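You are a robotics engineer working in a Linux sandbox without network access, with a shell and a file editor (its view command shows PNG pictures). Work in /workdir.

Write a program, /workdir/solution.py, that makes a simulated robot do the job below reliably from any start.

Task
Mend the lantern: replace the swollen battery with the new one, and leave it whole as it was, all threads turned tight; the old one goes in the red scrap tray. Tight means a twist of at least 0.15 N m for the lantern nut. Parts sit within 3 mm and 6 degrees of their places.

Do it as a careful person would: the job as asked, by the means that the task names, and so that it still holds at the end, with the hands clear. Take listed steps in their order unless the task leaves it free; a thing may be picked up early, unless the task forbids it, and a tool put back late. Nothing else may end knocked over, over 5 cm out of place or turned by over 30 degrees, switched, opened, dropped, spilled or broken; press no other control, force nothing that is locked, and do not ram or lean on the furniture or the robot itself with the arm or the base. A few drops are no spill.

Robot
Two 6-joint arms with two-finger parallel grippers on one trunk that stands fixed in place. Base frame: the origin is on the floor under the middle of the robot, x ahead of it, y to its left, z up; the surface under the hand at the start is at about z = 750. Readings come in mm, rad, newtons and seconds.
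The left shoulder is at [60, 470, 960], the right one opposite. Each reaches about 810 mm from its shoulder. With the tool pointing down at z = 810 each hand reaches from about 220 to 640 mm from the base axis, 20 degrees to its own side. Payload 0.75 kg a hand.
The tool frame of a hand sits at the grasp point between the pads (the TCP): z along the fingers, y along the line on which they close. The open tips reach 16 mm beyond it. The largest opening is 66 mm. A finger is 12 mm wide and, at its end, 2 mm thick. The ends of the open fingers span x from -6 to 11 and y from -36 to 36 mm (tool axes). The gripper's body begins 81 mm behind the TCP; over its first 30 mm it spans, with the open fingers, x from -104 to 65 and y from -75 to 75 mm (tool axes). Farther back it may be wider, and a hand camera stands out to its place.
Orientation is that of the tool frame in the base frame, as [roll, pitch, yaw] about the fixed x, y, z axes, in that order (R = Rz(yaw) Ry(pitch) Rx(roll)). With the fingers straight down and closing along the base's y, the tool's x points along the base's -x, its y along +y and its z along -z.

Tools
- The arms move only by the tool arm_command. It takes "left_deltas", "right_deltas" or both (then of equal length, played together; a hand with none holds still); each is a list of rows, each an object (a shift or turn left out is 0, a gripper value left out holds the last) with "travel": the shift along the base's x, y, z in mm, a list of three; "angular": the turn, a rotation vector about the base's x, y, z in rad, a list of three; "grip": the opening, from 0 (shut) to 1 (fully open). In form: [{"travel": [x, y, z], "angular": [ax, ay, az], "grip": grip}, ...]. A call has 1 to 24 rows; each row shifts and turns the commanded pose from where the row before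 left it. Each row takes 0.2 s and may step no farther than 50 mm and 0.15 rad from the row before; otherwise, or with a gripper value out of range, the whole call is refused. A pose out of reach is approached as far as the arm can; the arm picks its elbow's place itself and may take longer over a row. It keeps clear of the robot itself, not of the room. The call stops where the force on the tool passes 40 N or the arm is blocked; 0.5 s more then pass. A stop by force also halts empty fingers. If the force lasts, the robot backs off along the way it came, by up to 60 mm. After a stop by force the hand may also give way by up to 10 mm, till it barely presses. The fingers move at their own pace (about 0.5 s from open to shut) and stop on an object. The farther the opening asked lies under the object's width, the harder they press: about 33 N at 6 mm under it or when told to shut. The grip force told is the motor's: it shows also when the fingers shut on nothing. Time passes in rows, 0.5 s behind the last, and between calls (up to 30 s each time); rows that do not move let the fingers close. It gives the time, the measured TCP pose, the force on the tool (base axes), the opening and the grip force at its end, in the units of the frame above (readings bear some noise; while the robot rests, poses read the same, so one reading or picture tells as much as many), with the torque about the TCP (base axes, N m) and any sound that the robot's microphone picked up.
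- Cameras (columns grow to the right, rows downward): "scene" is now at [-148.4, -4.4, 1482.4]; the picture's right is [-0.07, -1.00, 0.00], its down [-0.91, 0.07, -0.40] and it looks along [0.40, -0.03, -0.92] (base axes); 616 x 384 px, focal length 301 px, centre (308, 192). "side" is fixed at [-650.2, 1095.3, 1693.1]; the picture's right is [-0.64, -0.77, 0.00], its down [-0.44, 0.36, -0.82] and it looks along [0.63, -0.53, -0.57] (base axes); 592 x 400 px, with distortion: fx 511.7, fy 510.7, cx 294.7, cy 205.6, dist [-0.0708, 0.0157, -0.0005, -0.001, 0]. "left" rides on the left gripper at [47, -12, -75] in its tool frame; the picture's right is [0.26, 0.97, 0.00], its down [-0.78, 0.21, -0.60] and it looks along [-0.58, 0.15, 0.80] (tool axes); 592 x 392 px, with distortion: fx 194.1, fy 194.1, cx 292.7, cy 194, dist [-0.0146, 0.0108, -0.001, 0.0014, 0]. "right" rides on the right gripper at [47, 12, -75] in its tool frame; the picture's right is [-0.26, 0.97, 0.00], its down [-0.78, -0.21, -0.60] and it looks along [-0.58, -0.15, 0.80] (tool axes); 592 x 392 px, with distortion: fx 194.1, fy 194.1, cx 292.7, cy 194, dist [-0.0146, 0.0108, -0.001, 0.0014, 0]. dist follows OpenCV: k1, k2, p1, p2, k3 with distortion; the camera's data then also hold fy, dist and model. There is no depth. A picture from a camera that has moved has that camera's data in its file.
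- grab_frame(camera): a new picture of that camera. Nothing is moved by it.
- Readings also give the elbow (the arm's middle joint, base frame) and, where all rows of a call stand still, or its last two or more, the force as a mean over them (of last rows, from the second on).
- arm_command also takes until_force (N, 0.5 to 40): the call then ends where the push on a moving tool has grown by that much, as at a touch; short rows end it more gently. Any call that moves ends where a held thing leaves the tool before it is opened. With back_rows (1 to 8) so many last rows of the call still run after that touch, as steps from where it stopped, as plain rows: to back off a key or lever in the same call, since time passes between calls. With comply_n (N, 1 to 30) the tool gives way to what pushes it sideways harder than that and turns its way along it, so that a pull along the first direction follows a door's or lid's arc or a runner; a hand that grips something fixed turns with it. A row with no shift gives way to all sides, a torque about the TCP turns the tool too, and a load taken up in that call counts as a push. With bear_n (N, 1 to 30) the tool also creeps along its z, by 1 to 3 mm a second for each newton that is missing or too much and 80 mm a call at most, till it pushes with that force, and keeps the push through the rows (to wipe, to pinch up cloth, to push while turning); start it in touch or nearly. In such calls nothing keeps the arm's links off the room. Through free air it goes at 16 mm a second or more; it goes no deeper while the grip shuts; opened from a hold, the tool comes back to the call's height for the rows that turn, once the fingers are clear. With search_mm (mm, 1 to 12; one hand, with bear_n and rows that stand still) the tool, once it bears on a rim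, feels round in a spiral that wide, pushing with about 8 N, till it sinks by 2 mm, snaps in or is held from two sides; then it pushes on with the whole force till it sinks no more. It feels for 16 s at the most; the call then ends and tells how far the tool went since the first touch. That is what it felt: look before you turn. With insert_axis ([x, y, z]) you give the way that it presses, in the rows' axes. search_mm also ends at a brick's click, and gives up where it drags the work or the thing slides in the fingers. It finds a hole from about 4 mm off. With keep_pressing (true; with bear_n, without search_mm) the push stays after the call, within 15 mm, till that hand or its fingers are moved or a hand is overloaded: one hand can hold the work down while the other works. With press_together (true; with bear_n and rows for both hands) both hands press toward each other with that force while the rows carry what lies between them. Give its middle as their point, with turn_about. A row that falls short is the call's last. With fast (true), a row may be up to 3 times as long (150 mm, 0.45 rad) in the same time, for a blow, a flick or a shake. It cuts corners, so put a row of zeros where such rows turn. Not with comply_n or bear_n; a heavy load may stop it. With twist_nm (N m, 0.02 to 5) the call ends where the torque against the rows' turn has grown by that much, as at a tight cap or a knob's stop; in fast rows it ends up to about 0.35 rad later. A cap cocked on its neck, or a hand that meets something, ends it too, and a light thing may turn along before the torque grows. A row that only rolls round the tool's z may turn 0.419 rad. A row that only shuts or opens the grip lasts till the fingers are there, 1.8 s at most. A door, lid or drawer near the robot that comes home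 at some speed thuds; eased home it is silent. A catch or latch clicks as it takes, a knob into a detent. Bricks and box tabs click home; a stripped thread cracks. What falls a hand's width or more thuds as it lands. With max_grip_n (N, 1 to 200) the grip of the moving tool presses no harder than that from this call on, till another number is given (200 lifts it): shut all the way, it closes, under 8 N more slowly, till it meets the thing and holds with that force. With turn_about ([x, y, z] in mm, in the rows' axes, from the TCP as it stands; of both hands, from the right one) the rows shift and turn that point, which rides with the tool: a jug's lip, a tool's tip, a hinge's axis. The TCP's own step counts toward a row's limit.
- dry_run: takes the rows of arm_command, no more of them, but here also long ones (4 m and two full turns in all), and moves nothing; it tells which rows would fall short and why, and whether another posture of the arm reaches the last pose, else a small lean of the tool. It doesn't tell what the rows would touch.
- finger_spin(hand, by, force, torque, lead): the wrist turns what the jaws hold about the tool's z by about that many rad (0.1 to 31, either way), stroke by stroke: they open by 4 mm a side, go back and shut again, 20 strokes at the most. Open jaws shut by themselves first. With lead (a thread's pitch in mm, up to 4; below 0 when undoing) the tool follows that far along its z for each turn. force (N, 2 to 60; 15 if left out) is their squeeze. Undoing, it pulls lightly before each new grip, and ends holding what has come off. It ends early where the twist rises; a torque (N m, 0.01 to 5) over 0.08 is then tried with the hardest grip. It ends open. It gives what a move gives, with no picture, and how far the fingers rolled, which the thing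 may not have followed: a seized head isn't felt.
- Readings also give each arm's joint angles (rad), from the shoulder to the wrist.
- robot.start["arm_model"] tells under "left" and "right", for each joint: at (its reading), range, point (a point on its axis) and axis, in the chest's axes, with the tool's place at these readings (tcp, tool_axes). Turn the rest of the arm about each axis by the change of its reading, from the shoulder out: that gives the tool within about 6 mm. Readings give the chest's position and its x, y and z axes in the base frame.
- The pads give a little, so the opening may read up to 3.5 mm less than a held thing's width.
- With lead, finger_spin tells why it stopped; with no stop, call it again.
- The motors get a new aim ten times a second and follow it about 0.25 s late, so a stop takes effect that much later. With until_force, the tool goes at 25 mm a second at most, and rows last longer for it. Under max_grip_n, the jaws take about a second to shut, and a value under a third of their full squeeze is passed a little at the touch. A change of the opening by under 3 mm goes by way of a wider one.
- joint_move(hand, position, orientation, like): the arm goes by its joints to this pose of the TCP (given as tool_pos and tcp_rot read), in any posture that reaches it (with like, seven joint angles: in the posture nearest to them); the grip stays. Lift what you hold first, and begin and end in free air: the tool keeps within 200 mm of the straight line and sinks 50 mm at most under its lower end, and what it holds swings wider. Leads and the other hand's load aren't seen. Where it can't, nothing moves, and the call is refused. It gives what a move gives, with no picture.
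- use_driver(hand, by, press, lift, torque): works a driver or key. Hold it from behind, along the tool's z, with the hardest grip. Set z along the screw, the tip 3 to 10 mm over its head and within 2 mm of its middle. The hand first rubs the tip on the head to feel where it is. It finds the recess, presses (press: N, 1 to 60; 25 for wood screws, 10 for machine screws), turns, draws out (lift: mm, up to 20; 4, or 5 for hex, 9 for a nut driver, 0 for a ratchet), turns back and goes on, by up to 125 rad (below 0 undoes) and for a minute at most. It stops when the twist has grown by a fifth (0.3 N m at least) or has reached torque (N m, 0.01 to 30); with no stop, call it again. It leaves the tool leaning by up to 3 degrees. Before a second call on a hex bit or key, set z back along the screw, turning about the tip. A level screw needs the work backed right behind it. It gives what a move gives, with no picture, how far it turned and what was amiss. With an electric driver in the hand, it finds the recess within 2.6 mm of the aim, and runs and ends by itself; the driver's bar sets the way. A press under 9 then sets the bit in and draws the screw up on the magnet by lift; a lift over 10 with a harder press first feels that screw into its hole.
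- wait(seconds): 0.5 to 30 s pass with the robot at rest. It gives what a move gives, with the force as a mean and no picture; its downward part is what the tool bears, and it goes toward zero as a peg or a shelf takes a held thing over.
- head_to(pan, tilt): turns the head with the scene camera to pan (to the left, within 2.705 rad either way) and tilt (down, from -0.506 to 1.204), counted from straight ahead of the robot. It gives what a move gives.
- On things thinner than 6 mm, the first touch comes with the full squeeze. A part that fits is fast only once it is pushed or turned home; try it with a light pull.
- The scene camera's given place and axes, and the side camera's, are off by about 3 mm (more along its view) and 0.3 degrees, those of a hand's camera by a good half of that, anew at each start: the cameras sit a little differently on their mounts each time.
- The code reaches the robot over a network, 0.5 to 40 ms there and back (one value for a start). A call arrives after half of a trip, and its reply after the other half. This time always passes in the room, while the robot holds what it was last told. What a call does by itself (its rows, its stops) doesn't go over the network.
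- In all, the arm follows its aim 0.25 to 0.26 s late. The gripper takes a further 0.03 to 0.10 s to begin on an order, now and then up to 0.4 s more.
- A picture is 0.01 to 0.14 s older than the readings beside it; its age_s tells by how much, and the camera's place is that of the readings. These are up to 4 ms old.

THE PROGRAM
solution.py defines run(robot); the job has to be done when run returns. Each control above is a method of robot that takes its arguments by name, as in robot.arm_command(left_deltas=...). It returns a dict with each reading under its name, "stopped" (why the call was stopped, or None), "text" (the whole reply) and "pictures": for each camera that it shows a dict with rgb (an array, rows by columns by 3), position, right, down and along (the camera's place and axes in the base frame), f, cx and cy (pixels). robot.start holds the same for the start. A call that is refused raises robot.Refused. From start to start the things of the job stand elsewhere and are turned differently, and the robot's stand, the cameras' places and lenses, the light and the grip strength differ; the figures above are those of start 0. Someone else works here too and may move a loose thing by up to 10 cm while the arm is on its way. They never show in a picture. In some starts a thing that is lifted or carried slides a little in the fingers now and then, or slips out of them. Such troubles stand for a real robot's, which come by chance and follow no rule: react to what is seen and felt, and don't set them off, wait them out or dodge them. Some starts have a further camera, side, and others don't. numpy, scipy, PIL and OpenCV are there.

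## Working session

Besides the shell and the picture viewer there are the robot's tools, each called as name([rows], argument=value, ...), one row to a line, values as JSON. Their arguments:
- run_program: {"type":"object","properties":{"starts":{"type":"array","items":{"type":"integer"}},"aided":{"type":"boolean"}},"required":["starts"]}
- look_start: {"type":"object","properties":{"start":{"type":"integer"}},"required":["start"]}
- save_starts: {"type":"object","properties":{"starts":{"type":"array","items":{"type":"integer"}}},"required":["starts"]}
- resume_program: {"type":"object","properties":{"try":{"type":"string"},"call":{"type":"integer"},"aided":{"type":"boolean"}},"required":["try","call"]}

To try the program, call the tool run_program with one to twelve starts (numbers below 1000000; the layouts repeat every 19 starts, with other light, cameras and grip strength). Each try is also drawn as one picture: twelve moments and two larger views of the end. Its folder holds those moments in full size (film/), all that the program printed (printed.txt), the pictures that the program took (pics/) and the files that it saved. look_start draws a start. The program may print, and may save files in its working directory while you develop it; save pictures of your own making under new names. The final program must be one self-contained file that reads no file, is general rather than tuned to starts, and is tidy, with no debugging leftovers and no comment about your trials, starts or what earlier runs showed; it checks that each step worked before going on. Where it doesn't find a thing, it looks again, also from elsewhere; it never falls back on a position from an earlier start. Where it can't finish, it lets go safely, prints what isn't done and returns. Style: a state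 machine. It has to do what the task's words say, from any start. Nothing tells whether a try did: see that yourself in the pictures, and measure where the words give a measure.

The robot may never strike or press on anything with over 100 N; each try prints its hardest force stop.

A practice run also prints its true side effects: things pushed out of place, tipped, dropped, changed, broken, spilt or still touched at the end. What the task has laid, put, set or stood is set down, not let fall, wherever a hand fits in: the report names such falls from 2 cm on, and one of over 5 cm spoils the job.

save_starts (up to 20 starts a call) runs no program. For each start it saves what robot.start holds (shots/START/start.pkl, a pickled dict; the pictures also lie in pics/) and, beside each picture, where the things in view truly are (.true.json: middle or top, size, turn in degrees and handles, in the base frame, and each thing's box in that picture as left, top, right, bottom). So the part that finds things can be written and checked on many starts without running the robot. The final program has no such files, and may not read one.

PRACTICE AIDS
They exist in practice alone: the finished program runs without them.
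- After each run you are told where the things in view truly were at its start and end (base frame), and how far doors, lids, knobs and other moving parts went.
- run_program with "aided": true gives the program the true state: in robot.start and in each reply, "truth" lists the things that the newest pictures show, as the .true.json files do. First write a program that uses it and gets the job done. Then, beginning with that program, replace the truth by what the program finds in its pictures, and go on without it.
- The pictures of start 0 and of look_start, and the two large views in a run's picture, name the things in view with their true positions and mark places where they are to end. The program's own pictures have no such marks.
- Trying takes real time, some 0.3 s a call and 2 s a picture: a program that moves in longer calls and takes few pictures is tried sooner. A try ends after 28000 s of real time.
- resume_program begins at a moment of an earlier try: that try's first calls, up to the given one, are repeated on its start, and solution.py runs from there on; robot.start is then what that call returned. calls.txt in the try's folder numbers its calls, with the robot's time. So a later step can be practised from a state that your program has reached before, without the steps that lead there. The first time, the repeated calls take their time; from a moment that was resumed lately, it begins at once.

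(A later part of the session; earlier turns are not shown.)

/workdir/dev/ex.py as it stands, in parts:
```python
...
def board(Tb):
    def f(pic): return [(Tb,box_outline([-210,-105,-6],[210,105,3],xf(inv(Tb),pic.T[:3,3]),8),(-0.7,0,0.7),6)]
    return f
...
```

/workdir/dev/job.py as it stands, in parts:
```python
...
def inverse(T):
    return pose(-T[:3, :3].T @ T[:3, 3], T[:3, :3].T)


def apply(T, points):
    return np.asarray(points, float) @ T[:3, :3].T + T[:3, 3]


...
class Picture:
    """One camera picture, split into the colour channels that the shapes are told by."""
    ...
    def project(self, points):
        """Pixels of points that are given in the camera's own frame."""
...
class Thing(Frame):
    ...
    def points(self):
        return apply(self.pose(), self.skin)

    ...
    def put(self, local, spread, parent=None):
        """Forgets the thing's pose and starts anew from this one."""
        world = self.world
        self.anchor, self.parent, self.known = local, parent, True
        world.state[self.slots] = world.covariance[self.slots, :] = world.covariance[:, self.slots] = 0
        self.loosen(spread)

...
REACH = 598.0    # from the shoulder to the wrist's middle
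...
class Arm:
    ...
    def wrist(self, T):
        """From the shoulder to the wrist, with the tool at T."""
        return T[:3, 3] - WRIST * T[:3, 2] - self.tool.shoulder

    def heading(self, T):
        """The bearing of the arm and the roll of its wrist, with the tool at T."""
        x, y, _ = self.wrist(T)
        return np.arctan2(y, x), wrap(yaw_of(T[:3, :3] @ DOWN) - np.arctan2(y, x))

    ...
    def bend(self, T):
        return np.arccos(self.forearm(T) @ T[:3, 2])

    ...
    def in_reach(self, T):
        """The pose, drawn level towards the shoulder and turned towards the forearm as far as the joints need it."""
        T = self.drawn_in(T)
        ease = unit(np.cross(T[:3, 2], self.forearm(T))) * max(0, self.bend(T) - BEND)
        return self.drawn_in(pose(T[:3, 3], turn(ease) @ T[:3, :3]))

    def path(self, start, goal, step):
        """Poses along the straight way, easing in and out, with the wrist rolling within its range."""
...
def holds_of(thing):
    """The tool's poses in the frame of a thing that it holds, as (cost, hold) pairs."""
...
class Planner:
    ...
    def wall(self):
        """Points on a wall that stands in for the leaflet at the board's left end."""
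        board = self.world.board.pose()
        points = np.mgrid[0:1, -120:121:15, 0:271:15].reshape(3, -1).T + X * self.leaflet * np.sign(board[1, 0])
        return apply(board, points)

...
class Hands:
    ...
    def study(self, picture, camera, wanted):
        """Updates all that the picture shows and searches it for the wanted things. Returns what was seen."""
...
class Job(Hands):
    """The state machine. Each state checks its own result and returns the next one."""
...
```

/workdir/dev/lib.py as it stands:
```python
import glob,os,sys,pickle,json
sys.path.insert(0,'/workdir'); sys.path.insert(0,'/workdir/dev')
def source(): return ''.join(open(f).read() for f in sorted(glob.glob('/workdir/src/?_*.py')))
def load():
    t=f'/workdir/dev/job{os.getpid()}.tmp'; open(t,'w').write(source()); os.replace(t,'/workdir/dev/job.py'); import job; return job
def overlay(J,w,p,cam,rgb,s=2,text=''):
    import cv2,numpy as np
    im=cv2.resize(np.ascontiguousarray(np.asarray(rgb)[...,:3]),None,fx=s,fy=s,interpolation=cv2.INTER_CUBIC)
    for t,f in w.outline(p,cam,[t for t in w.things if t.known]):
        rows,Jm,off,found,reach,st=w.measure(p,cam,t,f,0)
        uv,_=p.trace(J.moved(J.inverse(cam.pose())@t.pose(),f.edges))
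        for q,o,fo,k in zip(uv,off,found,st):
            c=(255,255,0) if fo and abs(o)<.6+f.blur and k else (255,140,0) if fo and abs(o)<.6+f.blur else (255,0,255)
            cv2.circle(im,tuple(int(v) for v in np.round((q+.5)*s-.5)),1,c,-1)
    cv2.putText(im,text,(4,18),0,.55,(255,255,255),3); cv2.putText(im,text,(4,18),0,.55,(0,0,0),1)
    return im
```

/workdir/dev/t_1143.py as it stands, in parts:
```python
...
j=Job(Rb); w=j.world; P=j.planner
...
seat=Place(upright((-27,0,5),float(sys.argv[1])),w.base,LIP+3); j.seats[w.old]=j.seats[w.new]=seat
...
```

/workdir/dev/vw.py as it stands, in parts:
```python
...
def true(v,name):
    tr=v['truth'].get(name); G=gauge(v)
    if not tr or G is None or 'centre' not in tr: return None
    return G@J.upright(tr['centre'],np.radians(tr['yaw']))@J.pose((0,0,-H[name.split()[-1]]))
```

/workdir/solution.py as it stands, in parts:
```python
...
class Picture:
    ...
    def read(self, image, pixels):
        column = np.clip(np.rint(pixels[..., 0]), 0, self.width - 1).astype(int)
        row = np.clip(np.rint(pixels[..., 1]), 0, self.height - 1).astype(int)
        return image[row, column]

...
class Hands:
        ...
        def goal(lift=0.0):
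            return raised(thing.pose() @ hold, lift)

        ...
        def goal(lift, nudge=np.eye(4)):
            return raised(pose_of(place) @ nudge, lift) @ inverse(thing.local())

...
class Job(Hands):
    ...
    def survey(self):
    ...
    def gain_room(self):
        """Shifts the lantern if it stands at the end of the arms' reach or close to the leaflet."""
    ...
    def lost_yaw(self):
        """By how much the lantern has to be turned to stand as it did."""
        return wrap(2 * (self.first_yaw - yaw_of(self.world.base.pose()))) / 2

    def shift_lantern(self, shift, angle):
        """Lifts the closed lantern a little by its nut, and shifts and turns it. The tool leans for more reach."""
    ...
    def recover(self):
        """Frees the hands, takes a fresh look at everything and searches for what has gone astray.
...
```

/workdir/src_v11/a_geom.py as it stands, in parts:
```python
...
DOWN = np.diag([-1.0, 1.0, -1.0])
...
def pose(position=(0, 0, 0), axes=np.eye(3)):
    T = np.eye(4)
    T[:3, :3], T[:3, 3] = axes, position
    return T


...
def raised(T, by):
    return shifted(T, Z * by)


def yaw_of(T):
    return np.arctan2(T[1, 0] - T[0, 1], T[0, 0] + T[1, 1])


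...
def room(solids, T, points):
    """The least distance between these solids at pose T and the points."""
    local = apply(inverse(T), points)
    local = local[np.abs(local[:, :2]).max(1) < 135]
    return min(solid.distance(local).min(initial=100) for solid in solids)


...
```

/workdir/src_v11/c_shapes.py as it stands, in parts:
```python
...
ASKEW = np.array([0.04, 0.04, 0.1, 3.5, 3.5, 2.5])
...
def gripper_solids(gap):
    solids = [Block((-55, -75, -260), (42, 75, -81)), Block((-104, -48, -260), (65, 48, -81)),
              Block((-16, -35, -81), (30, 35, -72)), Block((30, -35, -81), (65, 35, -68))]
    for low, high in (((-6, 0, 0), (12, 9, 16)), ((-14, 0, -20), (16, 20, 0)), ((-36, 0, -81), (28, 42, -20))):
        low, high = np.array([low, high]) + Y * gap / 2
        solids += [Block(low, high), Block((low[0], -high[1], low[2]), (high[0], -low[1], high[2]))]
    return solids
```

```bash
cd /workdir/dev; cat >> t_1143.py <<'E'
def terms(tag):
    t=w.old; g=gripper_solids(43); print(tag)
    sets=dict(wall=P.wall(),globe=w.globe.points(),new=w.new.points())
    for c,h in holds_of(t):
        T=t.pose()@h; arm=j.left; rise=seat.rise
        print(f'c {c:.1f} yaw {np.degrees(yaw_of(T@pose(axes=DOWN))):.0f} lean {np.arcsin(h[2,0]) if abs(h[2,0])>abs(h[2,1]) else np.arcsin(h[2,1]):.1f}',
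          'reach',round(REACH-np.linalg.norm(arm.wrist(raised(T,rise)))),'base',round(room(g,T,w.base.points()),1),{k:[round(room(g,arm.in_reach(raised(T,l)),v)) for l in (0,40,80)] for k,v in sets.items()},'roll',round(arm.heading(T)[1],2),'bend',round(arm.bend(raised(T,max(rise,40))),2))
terms('now')
w.old.put(seat.local,ASKEW,w.base); terms('seat')
E
export OMP_NUM_THREADS=1; python t_1143.py 0 | tail -60; sed -n 76,112p ../src/c_shapes.py; grep -n "def room" -A12 ../src/a_geom.py
```

```text
272 local [-27.24   0.53   2.36] [0.01 0.   0.  ] holds [0, 0, 0]
274 local [-27.39   0.55   2.22] [0.01 0.   0.  ] holds [0, 0, 0]
now
c 2.0 yaw -83 lean 0.0 reach 71 base -0.9 {'wall': [57, 57, 57], 'globe': [9, 34, 70], 'new': [88, 100, 100]} roll -0.87 bend 1.29
c 4.0 yaw -83 lean 0.2 reach 46 base -3.1 {'wall': [75, 74, 74], 'globe': [9, 34, 70], 'new': [66, 100, 100]} roll -0.82 bend 1.5
c 0.0 yaw -83 lean -0.2 reach 95 base -1.7 {'wall': [16, 24, 31], 'globe': [9, 32, 69], 'new': [95, 100, 100]} roll -0.94 bend 1.1
c 6.0 yaw -83 lean 0.4 reach 22 base -4.4 {'wall': [98, 96, 96], 'globe': [9, 33, 69], 'new': [41, 81, 100]} roll -0.77 bend 1.73
c 0.6 yaw -83 lean -0.4 reach 119 base -3.0 {'wall': [-25, -11, 3], 'globe': [8, 31, 67], 'new': [100, 100, 100]} roll -1.0 bend 0.95
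c 14.0 yaw -83 lean 0.6 reach 0 base -2.9 {'wall': [100, 100, 100], 'globe': [9, 33, 69], 'new': [15, 55, 100]} roll -0.73 bend 1.99
c 7.2 yaw -83 lean -0.6 reach 140 base -1.7 {'wall': [-41, -41, -28], 'globe': [7, 31, 67], 'new': [100, 100, 100]} roll -1.07 bend 0.86
c 2.0 yaw 97 lean 0.0 reach 71 base -1.1 {'wall': [18, 18, 18], 'globe': [9, 34, 70], 'new': [92, 100, 100]} roll 2.27 bend 1.29
c 4.0 yaw 97 lean 0.2 reach 95 base -5.4 {'wall': [-20, -12, -6], 'globe': [9, 33, 70], 'new': [100, 100, 100]} roll 2.2 bend 1.1
c 0.0 yaw 97 lean -0.2 reach 46 base -3.2 {'wall': [44, 42, 44], 'globe': [9, 33, 69], 'new': [73, 100, 100]} roll 2.32 bend 1.5
c 6.0 yaw 97 lean 0.4 reach 119 base 0.2 {'wall': [-41, -41, -33], 'globe': [8, 33, 70], 'new': [100, 100, 100]} roll 2.14 bend 0.95
c 0.6 yaw 97 lean -0.4 reach 22 base -4.4 {'wall': [81, 83, 81], 'globe': [9, 32, 67], 'new': [55, 90, 100]} roll 2.37 bend 1.73
c 14.0 yaw 97 lean 0.6 reach 140 base -0.1 {'wall': [-47, -41, -41], 'globe': [7, 34, 70], 'new': [100, 100, 100]} roll 2.07 bend 0.86
c 7.2 yaw 97 lean -0.6 reach 0 base -2.3 {'wall': [100, 100, 99], 'globe': [9, 31, 66], 'new': [38, 72, 100]} roll 2.42 bend 1.99
c 3.0 yaw 7 lean 0.0 reach 71 base -7.7 {'wall': [47, 47, 47], 'globe': [34, 49, 79], 'new': [62, 87, 100]} roll 0.7 bend 1.29
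c 5.0 yaw 7 lean 0.2 reach 41 base -7.7 {'wall': [42, 43, 44], 'globe': [37, 48, 80], 'new': [61, 85, 100]} roll 0.65 bend 1.54
c 1.0 yaw 7 lean -0.2 reach 101 base -7.7 {'wall': [49, 49, 49], 'globe': [28, 51, 79], 'new': [62, 87, 100]} roll 0.75 bend 1.06
c 7.0 yaw 7 lean 0.4 reach 13 base -7.7 {'wall': [42, 42, 42], 'globe': [35, 49, 82], 'new': [60, 82, 100]} roll 0.61 bend 1.81
c 1.6 yaw 7 lean -0.4 reach 130 base -7.7 {'wall': [51, 51, 51], 'globe': [23, 53, 80], 'new': [63, 86, 100]} roll 0.81 bend 0.86
c 15.0 yaw 7 lean 0.6 reach -12 base -7.6 {'wall': [38, 36, 33], 'globe': [30, 46, 75], 'new': [62, 79, 100]} roll 0.58 bend 2.2
c 8.2 yaw 7 lean -0.6 reach 157 base -7.7 {'wall': [53, 53, 54], 'globe': [18, 48, 82], 'new': [63, 84, 100]} roll 0.86 bend 0.73
c 3.0 yaw -173 lean 0.0 reach 71 base -7.7 {'wall': [48, 48, 48], 'globe': [29, 54, 82], 'new': [62, 87, 100]} roll -2.44 bend 1.29
c 5.0 yaw -173 lean 0.2 reach 101 base -7.7 {'wall': [51, 50, 50], 'globe': [22, 56, 83], 'new': [62, 87, 100]} roll -2.39 bend 1.06
c 1.0 yaw -173 lean -0.2 reach 41 base -7.7 {'wall': [44, 44, 45], 'globe': [37, 52, 82], 'new': [61, 85, 100]} roll -2.49 bend 1.54
c 7.0 yaw -173 lean 0.4 reach 130 base -7.7 {'wall': [53, 53, 52], 'globe': [15, 50, 85], 'new': [63, 86, 100]} roll -2.34 bend 0.86
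c 1.6 yaw -173 lean -0.4 reach 13 base -7.7 {'wall': [42, 42, 42], 'globe': [40, 51, 82], 'new': [60, 82, 100]} roll -2.53 bend 1.81
c 15.0 yaw -173 lean 0.6 reach 157 base -7.7 {'wall': [55, 55, 54], 'globe': [11, 42, 81], 'new': [63, 84, 100]} roll -2.28 bend 0.73
c 8.2 yaw -173 lean -0.6 reach -12 base -7.6 {'wall': [38, 36, 33], 'globe': [34, 46, 75], 'new': [62, 80, 100]} roll -2.56 bend 2.2
seat
c 2.0 yaw -84 lean 0.0 reach 70 base 2.0 {'wall': [57, 57, 57], 'globe': [11, 36, 73], 'new': [89, 100, 100]} roll -0.88 bend 1.3
c 4.0 yaw -84 lean 0.2 reach 45 base -0.6 {'wall': [75, 74, 74], 'globe': [11, 36, 73], 'new': [69, 100, 100]} roll -0.82 bend 1.51
c 0.0 yaw -84 lean -0.2 reach 94 base 1.2 {'wall': [16, 23, 31], 'globe': [10, 35, 71], 'new': [96, 100, 100]} roll -0.94 bend 1.11
c 6.0 yaw -84 lean 0.4 reach 21 base -2.0 {'wall': [98, 97, 97], 'globe': [10, 35, 72], 'new': [44, 84, 100]} roll -0.77 bend 1.73
c 0.6 yaw -84 lean -0.4 reach 118 base -0.3 {'wall': [-27, -12, 3], 'globe': [9, 33, 70], 'new': [100, 100, 100]} roll -1.01 bend 0.96
c 14.0 yaw -84 lean 0.6 reach -1 base -3.4 {'wall': [100, 100, 100], 'globe': [10, 36, 72], 'new': [18, 58, 100]} roll -0.73 bend 2.0
c 7.2 yaw -84 lean -0.6 reach 139 base 0.0 {'wall': [-42, -42, -27], 'globe': [9, 33, 69], 'new': [100, 100, 100]} roll -1.08 bend 0.88
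c 2.0 yaw 96 lean 0.0 reach 70 base -4.0 {'wall': [18, 18, 18], 'globe': [11, 36, 73], 'new': [95, 100, 100]} roll 2.26 bend 1.3
c 4.0 yaw 96 lean 0.2 reach 94 base -2.5 {'wall': [-20, -12, -6], 'globe': [10, 35, 72], 'new': [100, 100, 100]} roll 2.2 bend 1.11
c 0.0 yaw 96 lean -0.2 reach 45 base -0.6 {'wall': [45, 42, 45], 'globe': [11, 35, 72], 'new': [76, 100, 100]} roll 2.32 bend 1.51
c 6.0 yaw 96 lean 0.4 reach 118 base 3.0 {'wall': [-42, -42, -33], 'globe': [9, 36, 72], 'new': [100, 100, 100]} roll 2.13 bend 0.96
c 0.6 yaw 96 lean -0.4 reach 21 base -2.0 {'wall': [82, 85, 82], 'globe': [10, 34, 70], 'new': [57, 93, 100]} roll 2.37 bend 1.73
c 14.0 yaw 96 lean 0.6 reach 139 base 2.3 {'wall': [-46, -42, -42], 'globe': [9, 36, 73], 'new': [100, 100, 100]} roll 2.07 bend 0.88
c 7.2 yaw 96 lean -0.6 reach -1 base -0.6 {'wall': [100, 100, 99], 'globe': [10, 33, 69], 'new': [40, 74, 100]} roll 2.41 bend 2.0
c 3.0 yaw 6 lean 0.0 reach 70 base -7.6 {'wall': [47, 47, 47], 'globe': [36, 50, 81], 'new': [63, 89, 100]} roll 0.69 bend 1.3
c 5.0 yaw 6 lean 0.2 reach 40 base -7.6 {'wall': [42, 42, 44], 'globe': [37, 50, 82], 'new': [62, 87, 100]} roll 0.64 bend 1.55
c 1.0 yaw 6 lean -0.2 reach 100 base -7.6 {'wall': [49, 49, 49], 'globe': [30, 52, 81], 'new': [64, 90, 100]} roll 0.74 bend 1.07
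c 7.0 yaw 6 lean 0.4 reach 12 base -7.6 {'wall': [42, 42, 42], 'globe': [35, 51, 84], 'new': [61, 84, 100]} roll 0.6 bend 1.83
c 1.6 yaw 6 lean -0.4 reach 129 base -7.6 {'wall': [51, 51, 51], 'globe': [24, 54, 82], 'new': [64, 88, 100]} roll 0.8 bend 0.87
c 15.0 yaw 6 lean 0.6 reach -13 base -7.6 {'wall': [38, 36, 31], 'globe': [29, 47, 78], 'new': [63, 80, 100]} roll 0.57 bend 2.2
c 8.2 yaw 6 lean -0.6 reach 156 base -7.6 {'wall': [53, 53, 53], 'globe': [20, 51, 84], 'new': [64, 86, 100]} roll 0.86 bend 0.73
c 3.0 yaw -174 lean 0.0 reach 70 base -7.6 {'wall': [48, 48, 48], 'globe': [32, 55, 84], 'new': [63, 89, 100]} roll -2.45 bend 1.3
c 5.0 yaw -174 lean 0.2 reach 100 base -7.6 {'wall': [50, 50, 50], 'globe': [24, 57, 85], 'new': [64, 90, 100]} roll -2.4 bend 1.07
c 1.0 yaw -174 lean -0.2 reach 40 base -7.6 {'wall': [44, 44, 45], 'globe': [40, 54, 84], 'new': [62, 87, 100]} roll -2.5 bend 1.55
c 7.0 yaw -174 lean 0.4 reach 129 base -7.6 {'wall': [52, 52, 52], 'globe': [17, 53, 87], 'new': [64, 88, 100]} roll -2.34 bend 0.87
c 1.6 yaw -174 lean -0.4 reach 12 base -7.6 {'wall': [42, 42, 42], 'globe': [40, 53, 84], 'new': [61, 84, 100]} roll -2.54 bend 1.83
c 15.0 yaw -174 lean 0.6 reach 156 base -7.6 {'wall': [54, 54, 54], 'globe': [12, 45, 84], 'new': [64, 86, 100]} roll -2.28 bend 0.73
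c 8.2 yaw -174 lean -0.6 reach -13 base -7.6 {'wall': [38, 36, 31], 'globe': [33, 47, 77], 'new': [63, 81, 100]} roll -2.57 bend 2.2
             Feature(box_outline(box(10.6, 16.6, 0, 61.8)), 'light', 0, against='table'),
             terminal(-10.1, 'warm'), terminal(10.1, 'blue'), labels(11.2)],
            [((0, -10.1, 62), 'warm'), ((0, 0, 8), 'dark')], 2.5, 2 * np.pi,
            Grip(67, [33, 22], 43, (0, np.pi, np.pi / 2, -np.pi / 2), (0, 0.2, 0.4, 0.6), -0.2), TOPPLED)
OLD = Shape('swollen battery', [box(10.1, 16.1, 0, 62), box(12.5, 12, 25, 50)],
            [Feature(box_outline(box(10.1, 16.1, 0, 62)), 'azure', -1, 0.9, BOARD.name),
             Feature(box_outline(box(10.1, 16.1, 0, 62)), 'warm', -1, 0.9, TRAY.name),
             Feature(box_outline(box(10.1, 16.1, 0, 62)), 'light', 0, 0.9, 'table'),
             terminal(-10.1, 'warm'), labels(12.9)],
            NEW.marks, 2.5, 2 * np.pi, NEW.grip, TOPPLED)


def finger_edges(gap):
    """The straight parts of both fingers' outlines, as the hand's camera sees them."""
    h, lines = gap / 2, []
    for side in ([1, 1, 1], [1, -1, 1]):
        for a, b, out in (((9, h + 3.6, 13.6), (14, h + 14.6, -11), X),
                          ((-2.2, h + 0.3, 12.8), (-15.4, h + 3.95, -24), -Y),
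                          ((9.5, h + 0.05, 16), (0, h, 16), -Y)):
            lines.append(line(a, b, out, -Z, step=2.0) * side)
    return np.concatenate(lines)


def finger_hulls(gap):
    """Points whose hull in the hand's camera covers one finger, for each finger."""
    points = np.array([(10.5, 0, 16), (-1, 0, 16), (9, 3, 16), (14.5, 16, -14), (-15.4, 4, -24), (-28, 7, -60),
                       (19, 28, -32), (19, 45, -36), (0, 50, -75), (-28, 50, -75)]) + Y * gap / 2
    return points, points * [1, -1, 1]


def gripper_solids(gap):
    solids = [Block((-55, -75, -260), (42, 75, -81)), Block((-104, -48, -260), (65, 48, -81)),
              Block((-16, -35, -81), (30, 35, -72)), Block((30, -35, -81), (65, 35, -68))]
    for low, high in (((-6, 0, 0), (12, 9, 16)), ((-14, 0, -20), (16, 20, 0)), ((-36, 0, -81), (28, 42, -20))):
        low, high = np.array([low, high]) + Y * gap / 2
        solids += [Block(low, high), Block((low[0], -high[1], low[2]), (high[0], -low[1], high[2]))]
    return solids
124:def room(solids, T, points):
125-    """The least distance between these solids at pose T and the points."""
126-    local = apply(inverse(T), points)
127-    local = local[np.abs(local[:, :2]).max(1) < 135]
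128-    return min(solid.distance(local).min(initial=100) for solid in solids)
129-
130-
131-def box(half_x, half_y, bottom, top):
132-    return Block((-half_x, -half_y, bottom), (half_x, half_y, top))
133-
134-
135-def drum(radius, bottom, top):
136-    return Block((-radius, -radius, bottom), (radius, radius, top), is_round=True)
```

```bash
cd /workdir/dev; cat > t_1154.py <<'E'
from lib import *
J=load(); from job import *
import cv2,json,time,glob
np.set_printoptions(linewidth=200,suppress=True,precision=1)
D='/workdir/runs/040_start1154/pics/'
def raw(n):
    d=json.load(open(D+n+'.json')); d['rgb']=cv2.imread(D+n+'.png')[...,::-1]; return d
pic=lambda n: Picture(raw(n))
class Rb: start=pickle.load(open(f'/workdir/shots/14/start.pkl','rb'))
j=Job(Rb); w=j.world; P=j.planner
names=sorted(os.path.basename(f)[:-4] for f in glob.glob(D+'*_scene.png'))
ims=[]
for n in names:
    p=pic(n); j.head.anchor=p.given; s=j.study(p,j.head,(w.board,w.base))
    print(n,w.base in s,w.base.pose()[:3,3],np.degrees(yaw_of(w.base.pose())).round())
    c=p.project(apply(inverse(p.given),w.board.pose()[:3,3])).astype(int)
    im=cv2.resize(raw(n)['rgb'][max(0,c[1]-55):c[1]+45,c[0]-90:c[0]+90],(450,250)); cv2.putText(im,n,(4,18),0,.6,(255,255,0),2); ims.append(im)
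while len(ims)%3: ims.append(0*ims[0])
cv2.imwrite('/workdir/v/b.png',np.vstack([np.hstack(ims[k:k+3]) for k in range(0,len(ims),3)])[...,::-1])
E
export OMP_NUM_THREADS=1; python t_1154.py
```

```text
000_scene True [460.5  56.1 756. ] 84.0
009_scene True [461.1  56.  756. ] 83.0
011_scene True [461.3  55.6 756. ] 83.0
052_scene True [436.8  82.8 756. ] 84.0
548_scene True [436.4  82.9 756. ] 84.0
686_scene True [436.   82.9 756. ] 84.0
709_scene True [428.4  82.2 756. ] 82.0
711_scene True [428.1  82.1 756. ] 82.0
732_scene True [425.4  85.1 756. ] 82.0
757_scene True [422.3  85.8 756. ] 84.0
759_scene True [422.1  85.8 756. ] 85.0
761_scene True [422.1  85.8 756. ] 85.0
```

View /workdir/v/b.png

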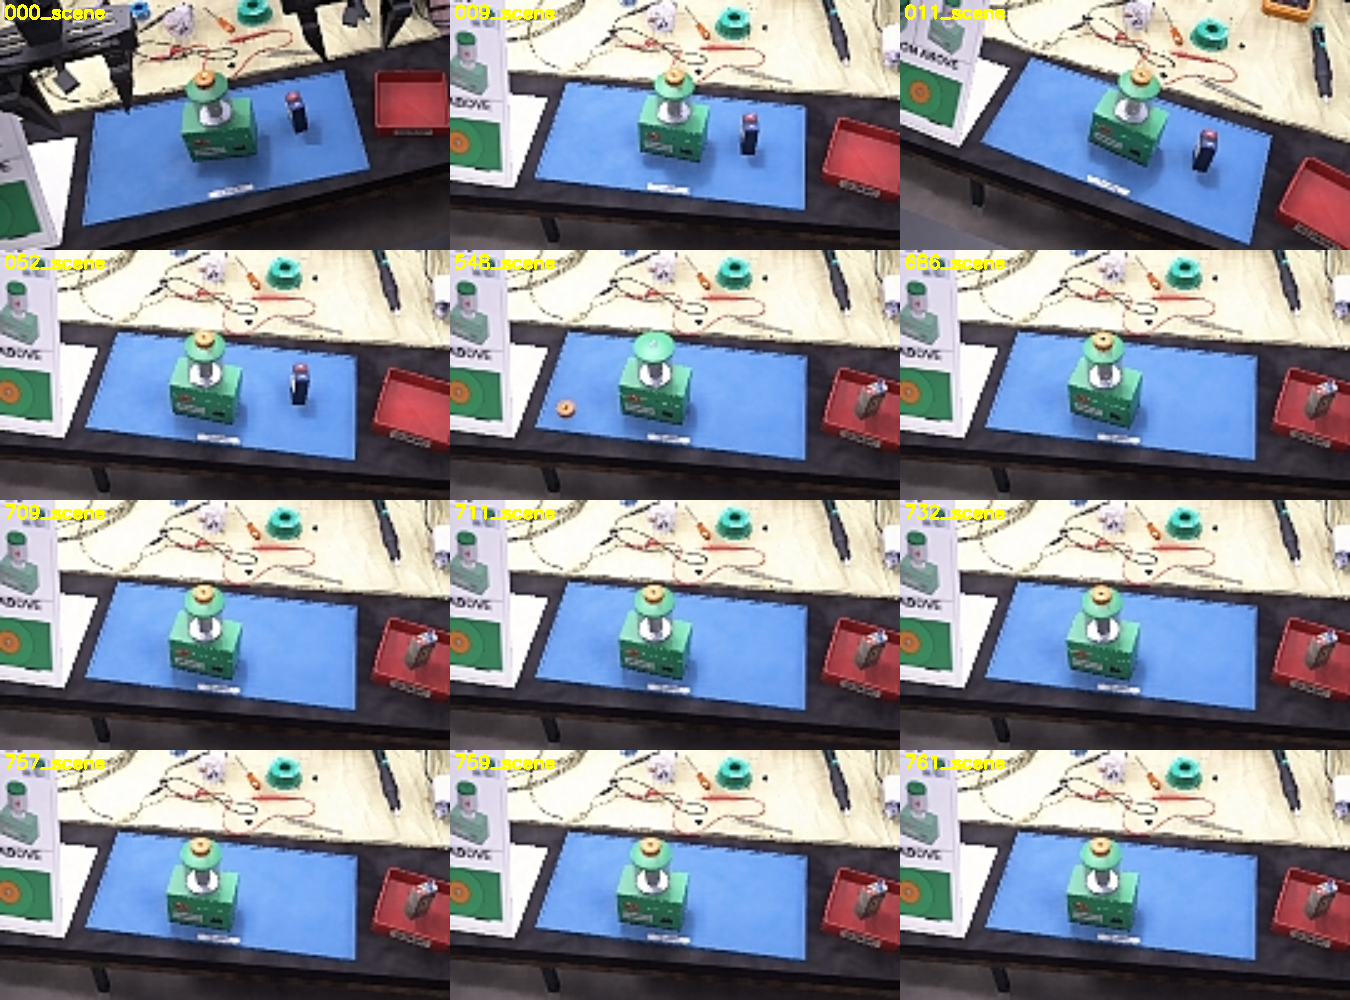

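```bash
cd /workdir; python - <<'E'
import cv2,numpy as np,glob,os,json
np.set_printoptions(linewidth=200,suppress=True,precision=2)
D='runs/040_start1154/pics/'
names=sorted(os.path.basename(f)[:-4] for f in glob.glob(D+'*_left.png'))
names=[n for n in names if int(n[:3])>686 or 25<int(n[:3])<52]
ims=[]
for n in names:
    d=json.load(open(D+n+'.json')); print(n,np.array(d['position']),np.array(d['along']))
    im=cv2.resize(cv2.imread(D+n+'.png'),(444,294)); cv2.putText(im,n,(4,18),0,.6,(0,255,255),2); ims.append(im)
while len(ims)%4: ims.append(0*ims[0])
cv2.imwrite('v/b.png',np.vstack([np.hstack(ims[k:k+4]) for k in range(0,len(ims),4)]))
E
tail -75 runs/040_start1154/calls.txt | awk '{printf "%s %s %s | ", $1,$2,$4}'; ls runs/040_start1154 runs/040_start1154/film
```

```text
029_left [405.4  87.4 988.4] [ 0.61 -0.4  -0.68]
688_left [ 368.3  124.5 1161.9] [ 0.59 -0.39 -0.71]
690_left [ 378.2  116.7 1027.4] [ 0.58 -0.42 -0.7 ]
696_left [377.6 116.8 987.2] [ 0.57 -0.43 -0.7 ]
713_left [ 362.4  121.3 1162.2] [ 0.6  -0.38 -0.7 ]
715_left [ 372.4  113.5 1028.2] [ 0.59 -0.4  -0.7 ]
721_left [371.1 114.7 985.6] [ 0.58 -0.41 -0.7 ]
734_left [ 360.6  126.4 1166. ] [ 0.6  -0.38 -0.71]
736_left [ 368.   114.1 1026.9] [ 0.59 -0.39 -0.71]
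744_left [369.5 116.6 987.3] [ 0.59 -0.39 -0.71]
635 862.9 arm_command | 636 863.0 grab_frame | 637 865.2 arm_command | 638 865.2 grab_frame | 639 866.9 arm_command | 640 868.4 arm_command | 641 869.8 arm_command | 642 871.1 arm_command | 643 872.4 arm_command | 644 872.5 grab_frame | 645 873.7 arm_command | 646 875.4 arm_command | 647 878.4 arm_command | 648 879.3 arm_command | 649 880.6 arm_command | 650 881.4 arm_command | 651 882.6 arm_command | 652 884.0 arm_command | 653 886.1 arm_command | 654 888.9 arm_command | 655 889.7 joint_move | 656 890.7 head_to | 657 890.7 grab_frame | 658 894.3 head_to | 659 894.3 grab_frame | 660 898.0 arm_command | 661 898.0 grab_frame | 662 900.2 arm_command | 663 900.2 grab_frame | 664 901.8 arm_command | 665 903.1 arm_command | 666 904.5 arm_command | 667 905.8 arm_command | 668 907.1 arm_command | 669 907.2 grab_frame | 670 908.4 arm_command | 671 910.1 arm_command | 672 913.4 arm_command | 673 914.1 arm_command | 674 915.1 arm_command | 675 916.4 arm_command | 676 918.6 arm_command | 677 921.5 arm_command | 678 922.4 joint_move | 679 923.4 head_to | 680 923.4 grab_frame | 681 927.0 arm_command | 682 927.0 grab_frame | 683 929.2 arm_command | 684 929.3 grab_frame | 685 930.5 arm_command | 686 931.4 arm_command | 687 932.8 arm_command | 688 934.1 arm_command | 689 935.4 arm_command | 690 936.8 arm_command | 691 937.7 arm_command | 692 937.8 grab_frame | 693 939.0 arm_command | 694 940.7 arm_command | 695 943.9 arm_command | 696 944.8 arm_command | 697 946.2 arm_command | 698 946.9 arm_command | 699 947.8 arm_command | 700 949.2 arm_command | 701 951.5 arm_command | 702 954.3 arm_command | 703 955.1 joint_move | 704 956.1 head_to | 705 956.1 grab_frame | 706 959.7 head_to | 707 959.7 grab_frame | 708 960.9 head_to | 709 961.0 grab_frame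 | runs/040_start1154:
calls.txt
film
film.png
pics
printed.txt
solution.py

runs/040_start1154/film:
00_0s.png
01_49s.png
02_81s.png
03_137s.png
04_215s.png
05_298s.png
06_461s.png
07_598s.png
08_703s.png
09_859s.png
10_923s.png
11_961s.png
```

View /workdir/v/b.png

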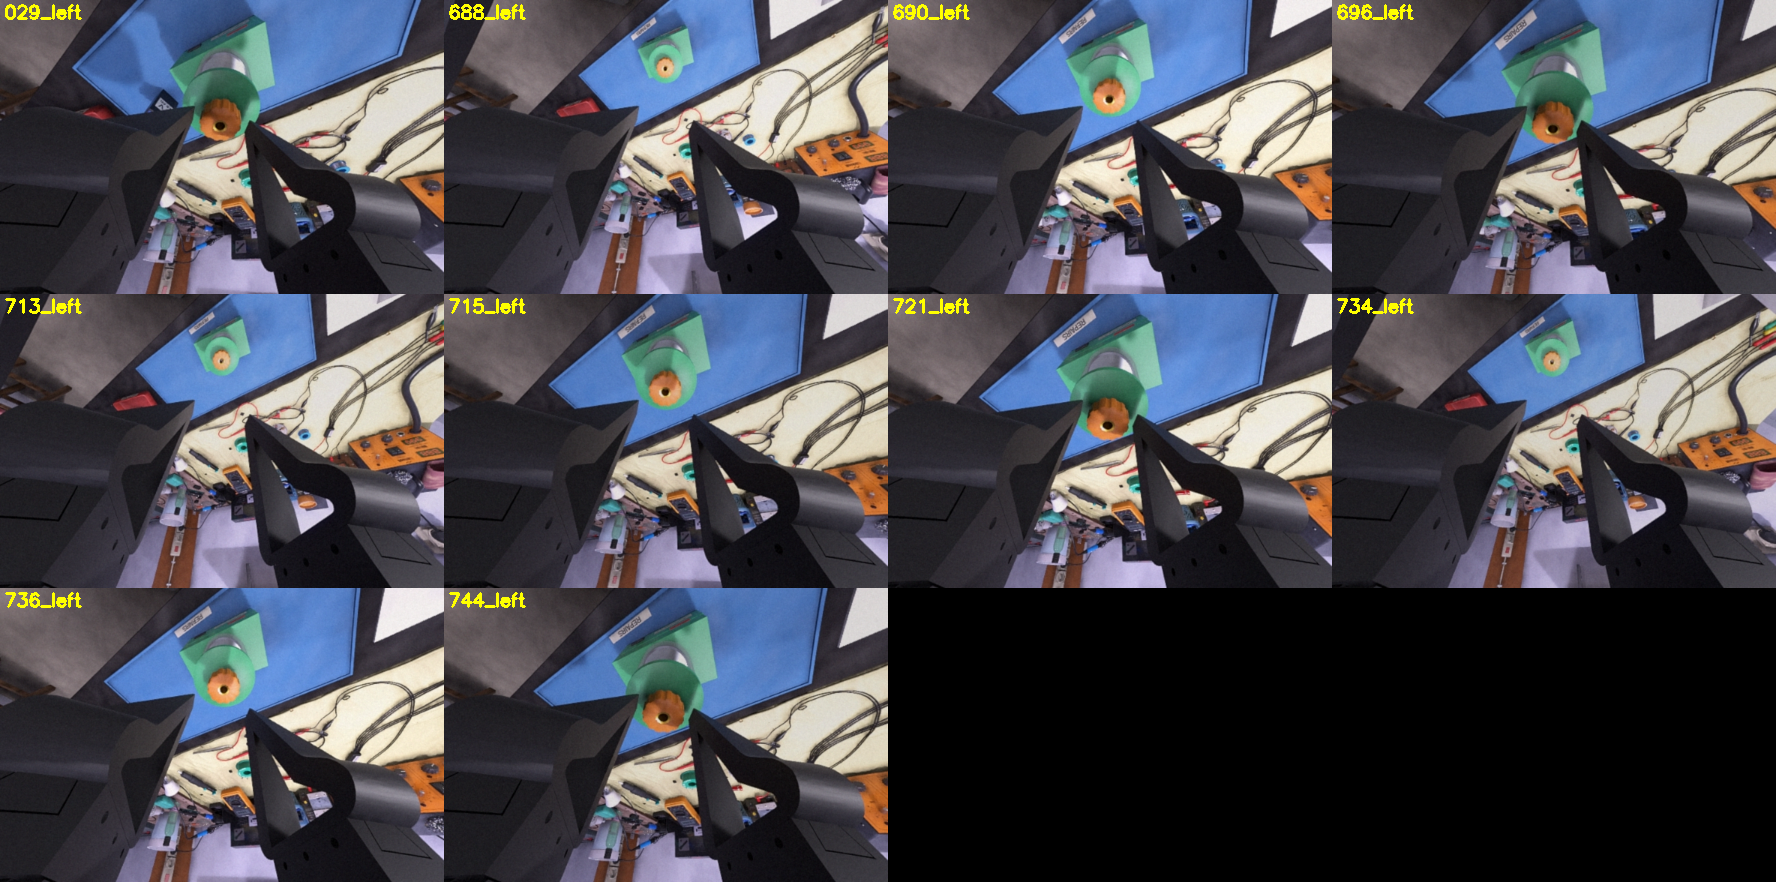

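```bash
cd /workdir/dev; cat final.py; cat ed.py; cat > stub_shift.txt <<'E'


def run(robot):
    np.set_printoptions(linewidth=200, suppress=True, precision=1)
    j = Job(robot)
    def truth(tag):
        r = robot.grab_frame(camera='left')
        print(tag, 'tcp', j.left.pose()[:3, 3], 'gap', j.left.gap,
              [(t.get('name'), {k: v for k, v in t.items() if k in ('middle', 'top', 'turn', 'tilt')}) for t in r.get('truth', []) if 'nut' in t.get('name', '') or 'base' in t.get('name', '')])
    line, close = j.left.line, j.close_on
    on = [False]
    def line2(goal, *a, **k):
        try:
            line(goal, *a, **k)
        finally:
            if on[0] and j.left.gap < 30:
                print('goal', goal[:3, 3], end=' '); truth('line')
    def close2(*a):
        close(*a); on[0] = True; truth('closed')
    j.left.line, j.close_on = line2, close2
    j.survey(); j.gain_room(); print('offset', j.offset)
    for _ in range(2):
        if np.linalg.norm(j.offset) > 12:
            try:
                j.shift_lantern(-j.offset, j.lost_yaw())
            except Setback as s:
                print(s); j.recover()
            print('offset', j.offset)
E
python final.py; cat stub_shift.txt >> ../solution.py; ls ../shots/14 | head; python -c "
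import json,glob; print(open(glob.glob('/workdir/shots/14/**/*scene*.true.json',recursive=True)[0]).read()[:500])"
```

```text
from lib import *
load(); s=source(); open('/workdir/solution.py','w').write(s)
print(len(s.splitlines()),'lines; too long:',[k+1 for k,l in enumerate(s.splitlines()) if len(l)>120])
import os
os.chdir('/workdir/src')
def sub(f,a,b,n=1):
    import glob
    f=glob.glob(f+'_*.py')[0]; s=open(f).read(); assert s.count(a)>=1,(f,a); assert n==0 or s.count(a)==n,(f,a,s.count(a)); open(f,'w').write(s.replace(a,b))
def between(f,a,b,new):
    import glob
    f=glob.glob(f+'_*.py')[0]; s=open(f).read(); i=s.index(a); j=s.index(b,i+1) if b else len(s); open(f,'w').write(s[:i]+new+s[j:])
1942 lines; too long: []
pics
start.pkl
{"time_s": 0.0, "things": [{"name": "lantern base", "centre": [457.0, 59.0, 830.0], "size": [100.0, 60.0, 149.0], "yaw": -99.0, "tilt": 0, "foot_top_z": [756.0, 905.0], "box": [198, 138, 237, 167]}, {"name": "new battery", "centre": [462.0, -61.0, 788.0], "size": [22.0, 34.0, 64.0], "yaw": 97.0, "tilt": 0, "foot_top_z": [756.0, 820.0], "box": [249, 127, 263, 151]}, {"name": "lantern deck", "centre": [458.0, 59.0, 845.0], "size": [100.0, 58.0, 78.0], "yaw": -99.0, "tilt": 0, "foot_top_z": [806.0,
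```

```bash
cd /workdir/dev; sed -i "s/('middle', 'top', 'turn', 'tilt')/('centre', 'tilt', 'foot_top_z')/" stub_shift.txt; python final.py; cat stub_shift.txt >> ../solution.py
```

```text
1942 lines; too long: []
```

run_program(starts=[1154], aided=true)

```text
start 1154: the program ran to its end; ended at 89 s after 80 calls; force stops 0; side effects: none; picture: runs/041_start1154/film.png
truly, at the start (base frame, mm): lantern base middle [457.0, 59.0, 830.0], turned -99.0 degrees; new battery middle [462.0, -61.0, 788.0], turned 97.0 degrees; lantern deck middle [458.0, 58.0, 845.0], turned -99.0 degrees; lantern globe middle [458.0, 58.0, 864.0], turned -99.0 degrees; lantern nut middle [458.0, 58.0, 906.0], turned -99.0 degrees; red scrap tray inside top [447.0, -250.0, 754.0], turned -106.0 degrees; red scrap tray middle [447.0, -250.0, 765.0], turned -106.0 degrees; blue repair board middle [463.0, 55.0, 754.0], turned -93.0 degrees; tweezers middle [629.0, -78.0, 755.0], turned 76.0 degrees; tweezer leaf middle [631.0, -91.0, 754.0], turned to -0.0 degrees (shut 0.0, open 4.0); lantern leaflet middle [456.0, 505.0, 883.0], turned -93.0 degrees; driver chip middle [633.0, 30.0, 751.0], turned -50.0 degrees
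truly, at the end (base frame, mm): lantern base middle [458.0, 58.0, 830.0], turned -99.0 degrees; new battery middle [462.0, -61.0, 788.0], turned 97.0 degrees; lantern deck middle [459.0, 58.0, 845.0], turned -99.0 degrees; lantern globe middle [459.0, 58.0, 864.0], turned -99.0 degrees; lantern nut middle [459.0, 58.0, 906.0], turned -99.0 degrees; red scrap tray inside top [447.0, -250.0, 754.0], turned -106.0 degrees; lantern leaflet middle [456.0, 505.0, 883.0], turned -93.0 degrees; red scrap tray middle [447.0, -250.0, 765.0], turned -106.0 degrees
truly, parts that move: tweezer leaf turns from 0 (shut) to 4 (open) degrees: -0 at the start, -0 to -0 on the way, -0 at the end
.1 934.1] line tcp [439.6  80.1 928.2] gap 26.6 [('lantern base', {'centre': [444.0, 74.0, 837.0], 'tilt': 8, 'foot_top_z': [756.0, 919.0]}), ('lantern nut', {'centre': [436.0, 82.0, 912.0], 'tilt': 8, 'foot_top_z': [901.0, 923.0]})]
goal [441.3  82.1 929.4] line tcp [439.6  80.6 928.1] gap 26.6 [('lantern base', {'centre': [444.0, 75.0, 837.0], 'tilt': 8, 'foot_top_z': [756.0, 919.0]}), ('lantern nut', {'centre': [437.0, 82.0, 912.0], 'tilt': 8, 'foot_top_z': [901.0, 923.0]})]
goal [441.3  82.1 924.8] line tcp [441.4  79.7 927.4] gap 26.6 [('lantern base', {'centre': [445.0, 74.0, 837.0], 'tilt': 8, 'foot_top_z': [756.0, 917.0]}), ('lantern nut', {'centre': [438.0, 81.0, 912.0], 'tilt': 8, 'foot_top_z': [901.0, 922.0]})]
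goal [441.3  82.1 920.1] line tcp [443.3  77.2 926.4] gap 26.6 [('lantern base', {'centre': [445.0, 73.0, 835.0], 'tilt': 6, 'foot_top_z': [756.0, 915.0]}), ('lantern nut', {'centre': [440.0, 78.0, 911.0], 'tilt': 6, 'foot_top_z': [901.0, 921.0]})]
offset [-7.5  9.9  0. ]
closed tcp [455.3  66.7 920.9] gap 26.6 [('lantern base', {'centre': [452.0, 67.0, 830.0], 'tilt': 0, 'foot_top_z': [756.0, 905.0]}), ('lantern nut', {'centre': [453.0, 67.0, 906.0], 'tilt': 0, 'foot_top_z': [898.0, 914.0]})]
goal [455.3  66.7 932.9] line tcp [454.1  67.5 928.1] gap 26.6 [('lantern base', {'centre': [450.0, 69.0, 837.0], 'tilt': 0, 'foot_top_z': [763.0, 912.0]}), ('lantern nut', {'centre': [452.0, 68.0, 913.0], 'tilt': 0, 'foot_top_z': [905.0, 921.0]})]
goal [462.8  56.8 932.9] line tcp [462.7  57.4 924.8] gap 26.6 [('lantern base', {'centre': [458.0, 59.0, 834.0], 'tilt': 1, 'foot_top_z': [759.0, 909.0]}), ('lantern nut', {'centre': [460.0, 58.0, 910.0], 'tilt': 1, 'foot_top_z': [902.0, 918.0]})]
goal [462.8  56.8 928.2] line tcp [461.8  56.2 921.5] gap 26.6 [('lantern base', {'centre': [457.0, 57.0, 831.0], 'tilt': 1, 'foot_top_z': [756.0, 906.0]}), ('lantern nut', {'centre': [459.0, 57.0, 906.0], 'tilt': 1, 'foot_top_z': [898.0, 915.0]})]
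goal [462.8  56.8 923.5] line tcp [461.4  56.7 921.2] gap 26.6 [('lantern base', {'centre': [457.0, 58.0, 831.0], 'tilt': 0, 'foot_top_z': [756.0, 905.0]}), ('lantern nut', {'centre': [459.0, 57.0, 906.0], 'tilt': 0, 'foot_top_z': [898.0, 914.0]})]
goal [462.8  56.8 918.9] line tcp [462.5  56.5 921.3] gap 26.6 [('lantern base', {'centre': [458.0, 58.0, 831.0], 'tilt': 1, 'foot_top_z': [756.0, 906.0]}), ('lantern nut', {'centre': [460.0, 57.0, 906.0], 'tilt': 1, 'foot_top_z': [898.0, 915.0]})]
offset [-1.9  0.9  0. ]
```

```bash
cd /workdir/dev; python final.py; cat ../runs/041_start1154/printed.txt | sed "s/'lantern //g; s/'foot_top_z'/ft/g; s/'centre': //g" | cut -c1-220
```

```text
1942 lines; too long: []
closed tcp [461.3  57.1 922.1] gap 26.6 [(base', {[457.0, 59.0, 830.0], 'tilt': 0, ft: [756.0, 905.0]}), (nut', {[458.0, 59.0, 906.0], 'tilt': 0, ft: [898.0, 914.0]})]
goal [461.3  57.1 934.1] line tcp [460.1  58.  927.9] gap 26.6 [(base', {[455.0, 60.0, 836.0], 'tilt': 0, ft: [762.0, 911.0]}), (nut', {[456.0, 60.0, 912.0], 'tilt': 0, ft: [904.0, 920.0]})]
goal [441.3  82.1 934.1] line tcp [439.6  80.1 928.2] gap 26.6 [(base', {[444.0, 74.0, 837.0], 'tilt': 8, ft: [756.0, 919.0]}), (nut', {[436.0, 82.0, 912.0], 'tilt': 8, ft: [901.0, 923.0]})]
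goal [441.3  82.1 929.4] line tcp [439.6  80.6 928.1] gap 26.6 [(base', {[444.0, 75.0, 837.0], 'tilt': 8, ft: [756.0, 919.0]}), (nut', {[437.0, 82.0, 912.0], 'tilt': 8, ft: [901.0, 923.0]})]
goal [441.3  82.1 924.8] line tcp [441.4  79.7 927.4] gap 26.6 [(base', {[445.0, 74.0, 837.0], 'tilt': 8, ft: [756.0, 917.0]}), (nut', {[438.0, 81.0, 912.0], 'tilt': 8, ft: [901.0, 922.0]})]
goal [441.3  82.1 920.1] line tcp [443.3  77.2 926.4] gap 26.6 [(base', {[445.0, 73.0, 835.0], 'tilt': 6, ft: [756.0, 915.0]}), (nut', {[440.0, 78.0, 911.0], 'tilt': 6, ft: [901.0, 921.0]})]
offset [-7.5  9.9  0. ]
closed tcp [455.3  66.7 920.9] gap 26.6 [(base', {[452.0, 67.0, 830.0], 'tilt': 0, ft: [756.0, 905.0]}), (nut', {[453.0, 67.0, 906.0], 'tilt': 0, ft: [898.0, 914.0]})]
goal [455.3  66.7 932.9] line tcp [454.1  67.5 928.1] gap 26.6 [(base', {[450.0, 69.0, 837.0], 'tilt': 0, ft: [763.0, 912.0]}), (nut', {[452.0, 68.0, 913.0], 'tilt': 0, ft: [905.0, 921.0]})]
goal [462.8  56.8 932.9] line tcp [462.7  57.4 924.8] gap 26.6 [(base', {[458.0, 59.0, 834.0], 'tilt': 1, ft: [759.0, 909.0]}), (nut', {[460.0, 58.0, 910.0], 'tilt': 1, ft: [902.0, 918.0]})]
goal [462.8  56.8 928.2] line tcp [461.8  56.2 921.5] gap 26.6 [(base', {[457.0, 57.0, 831.0], 'tilt': 1, ft: [756.0, 906.0]}), (nut', {[459.0, 57.0, 906.0], 'tilt': 1, ft: [898.0, 915.0]})]
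goal [462.8  56.8 923.5] line tcp [461.4  56.7 921.2] gap 26.6 [(base', {[457.0, 58.0, 831.0], 'tilt': 0, ft: [756.0, 905.0]}), (nut', {[459.0, 57.0, 906.0], 'tilt': 0, ft: [898.0, 914.0]})]
goal [462.8  56.8 918.9] line tcp [462.5  56.5 921.3] gap 26.6 [(base', {[458.0, 58.0, 831.0], 'tilt': 1, ft: [756.0, 906.0]}), (nut', {[460.0, 57.0, 906.0], 'tilt': 1, ft: [898.0, 915.0]})]
offset [-1.9  0.9  0. ]
```

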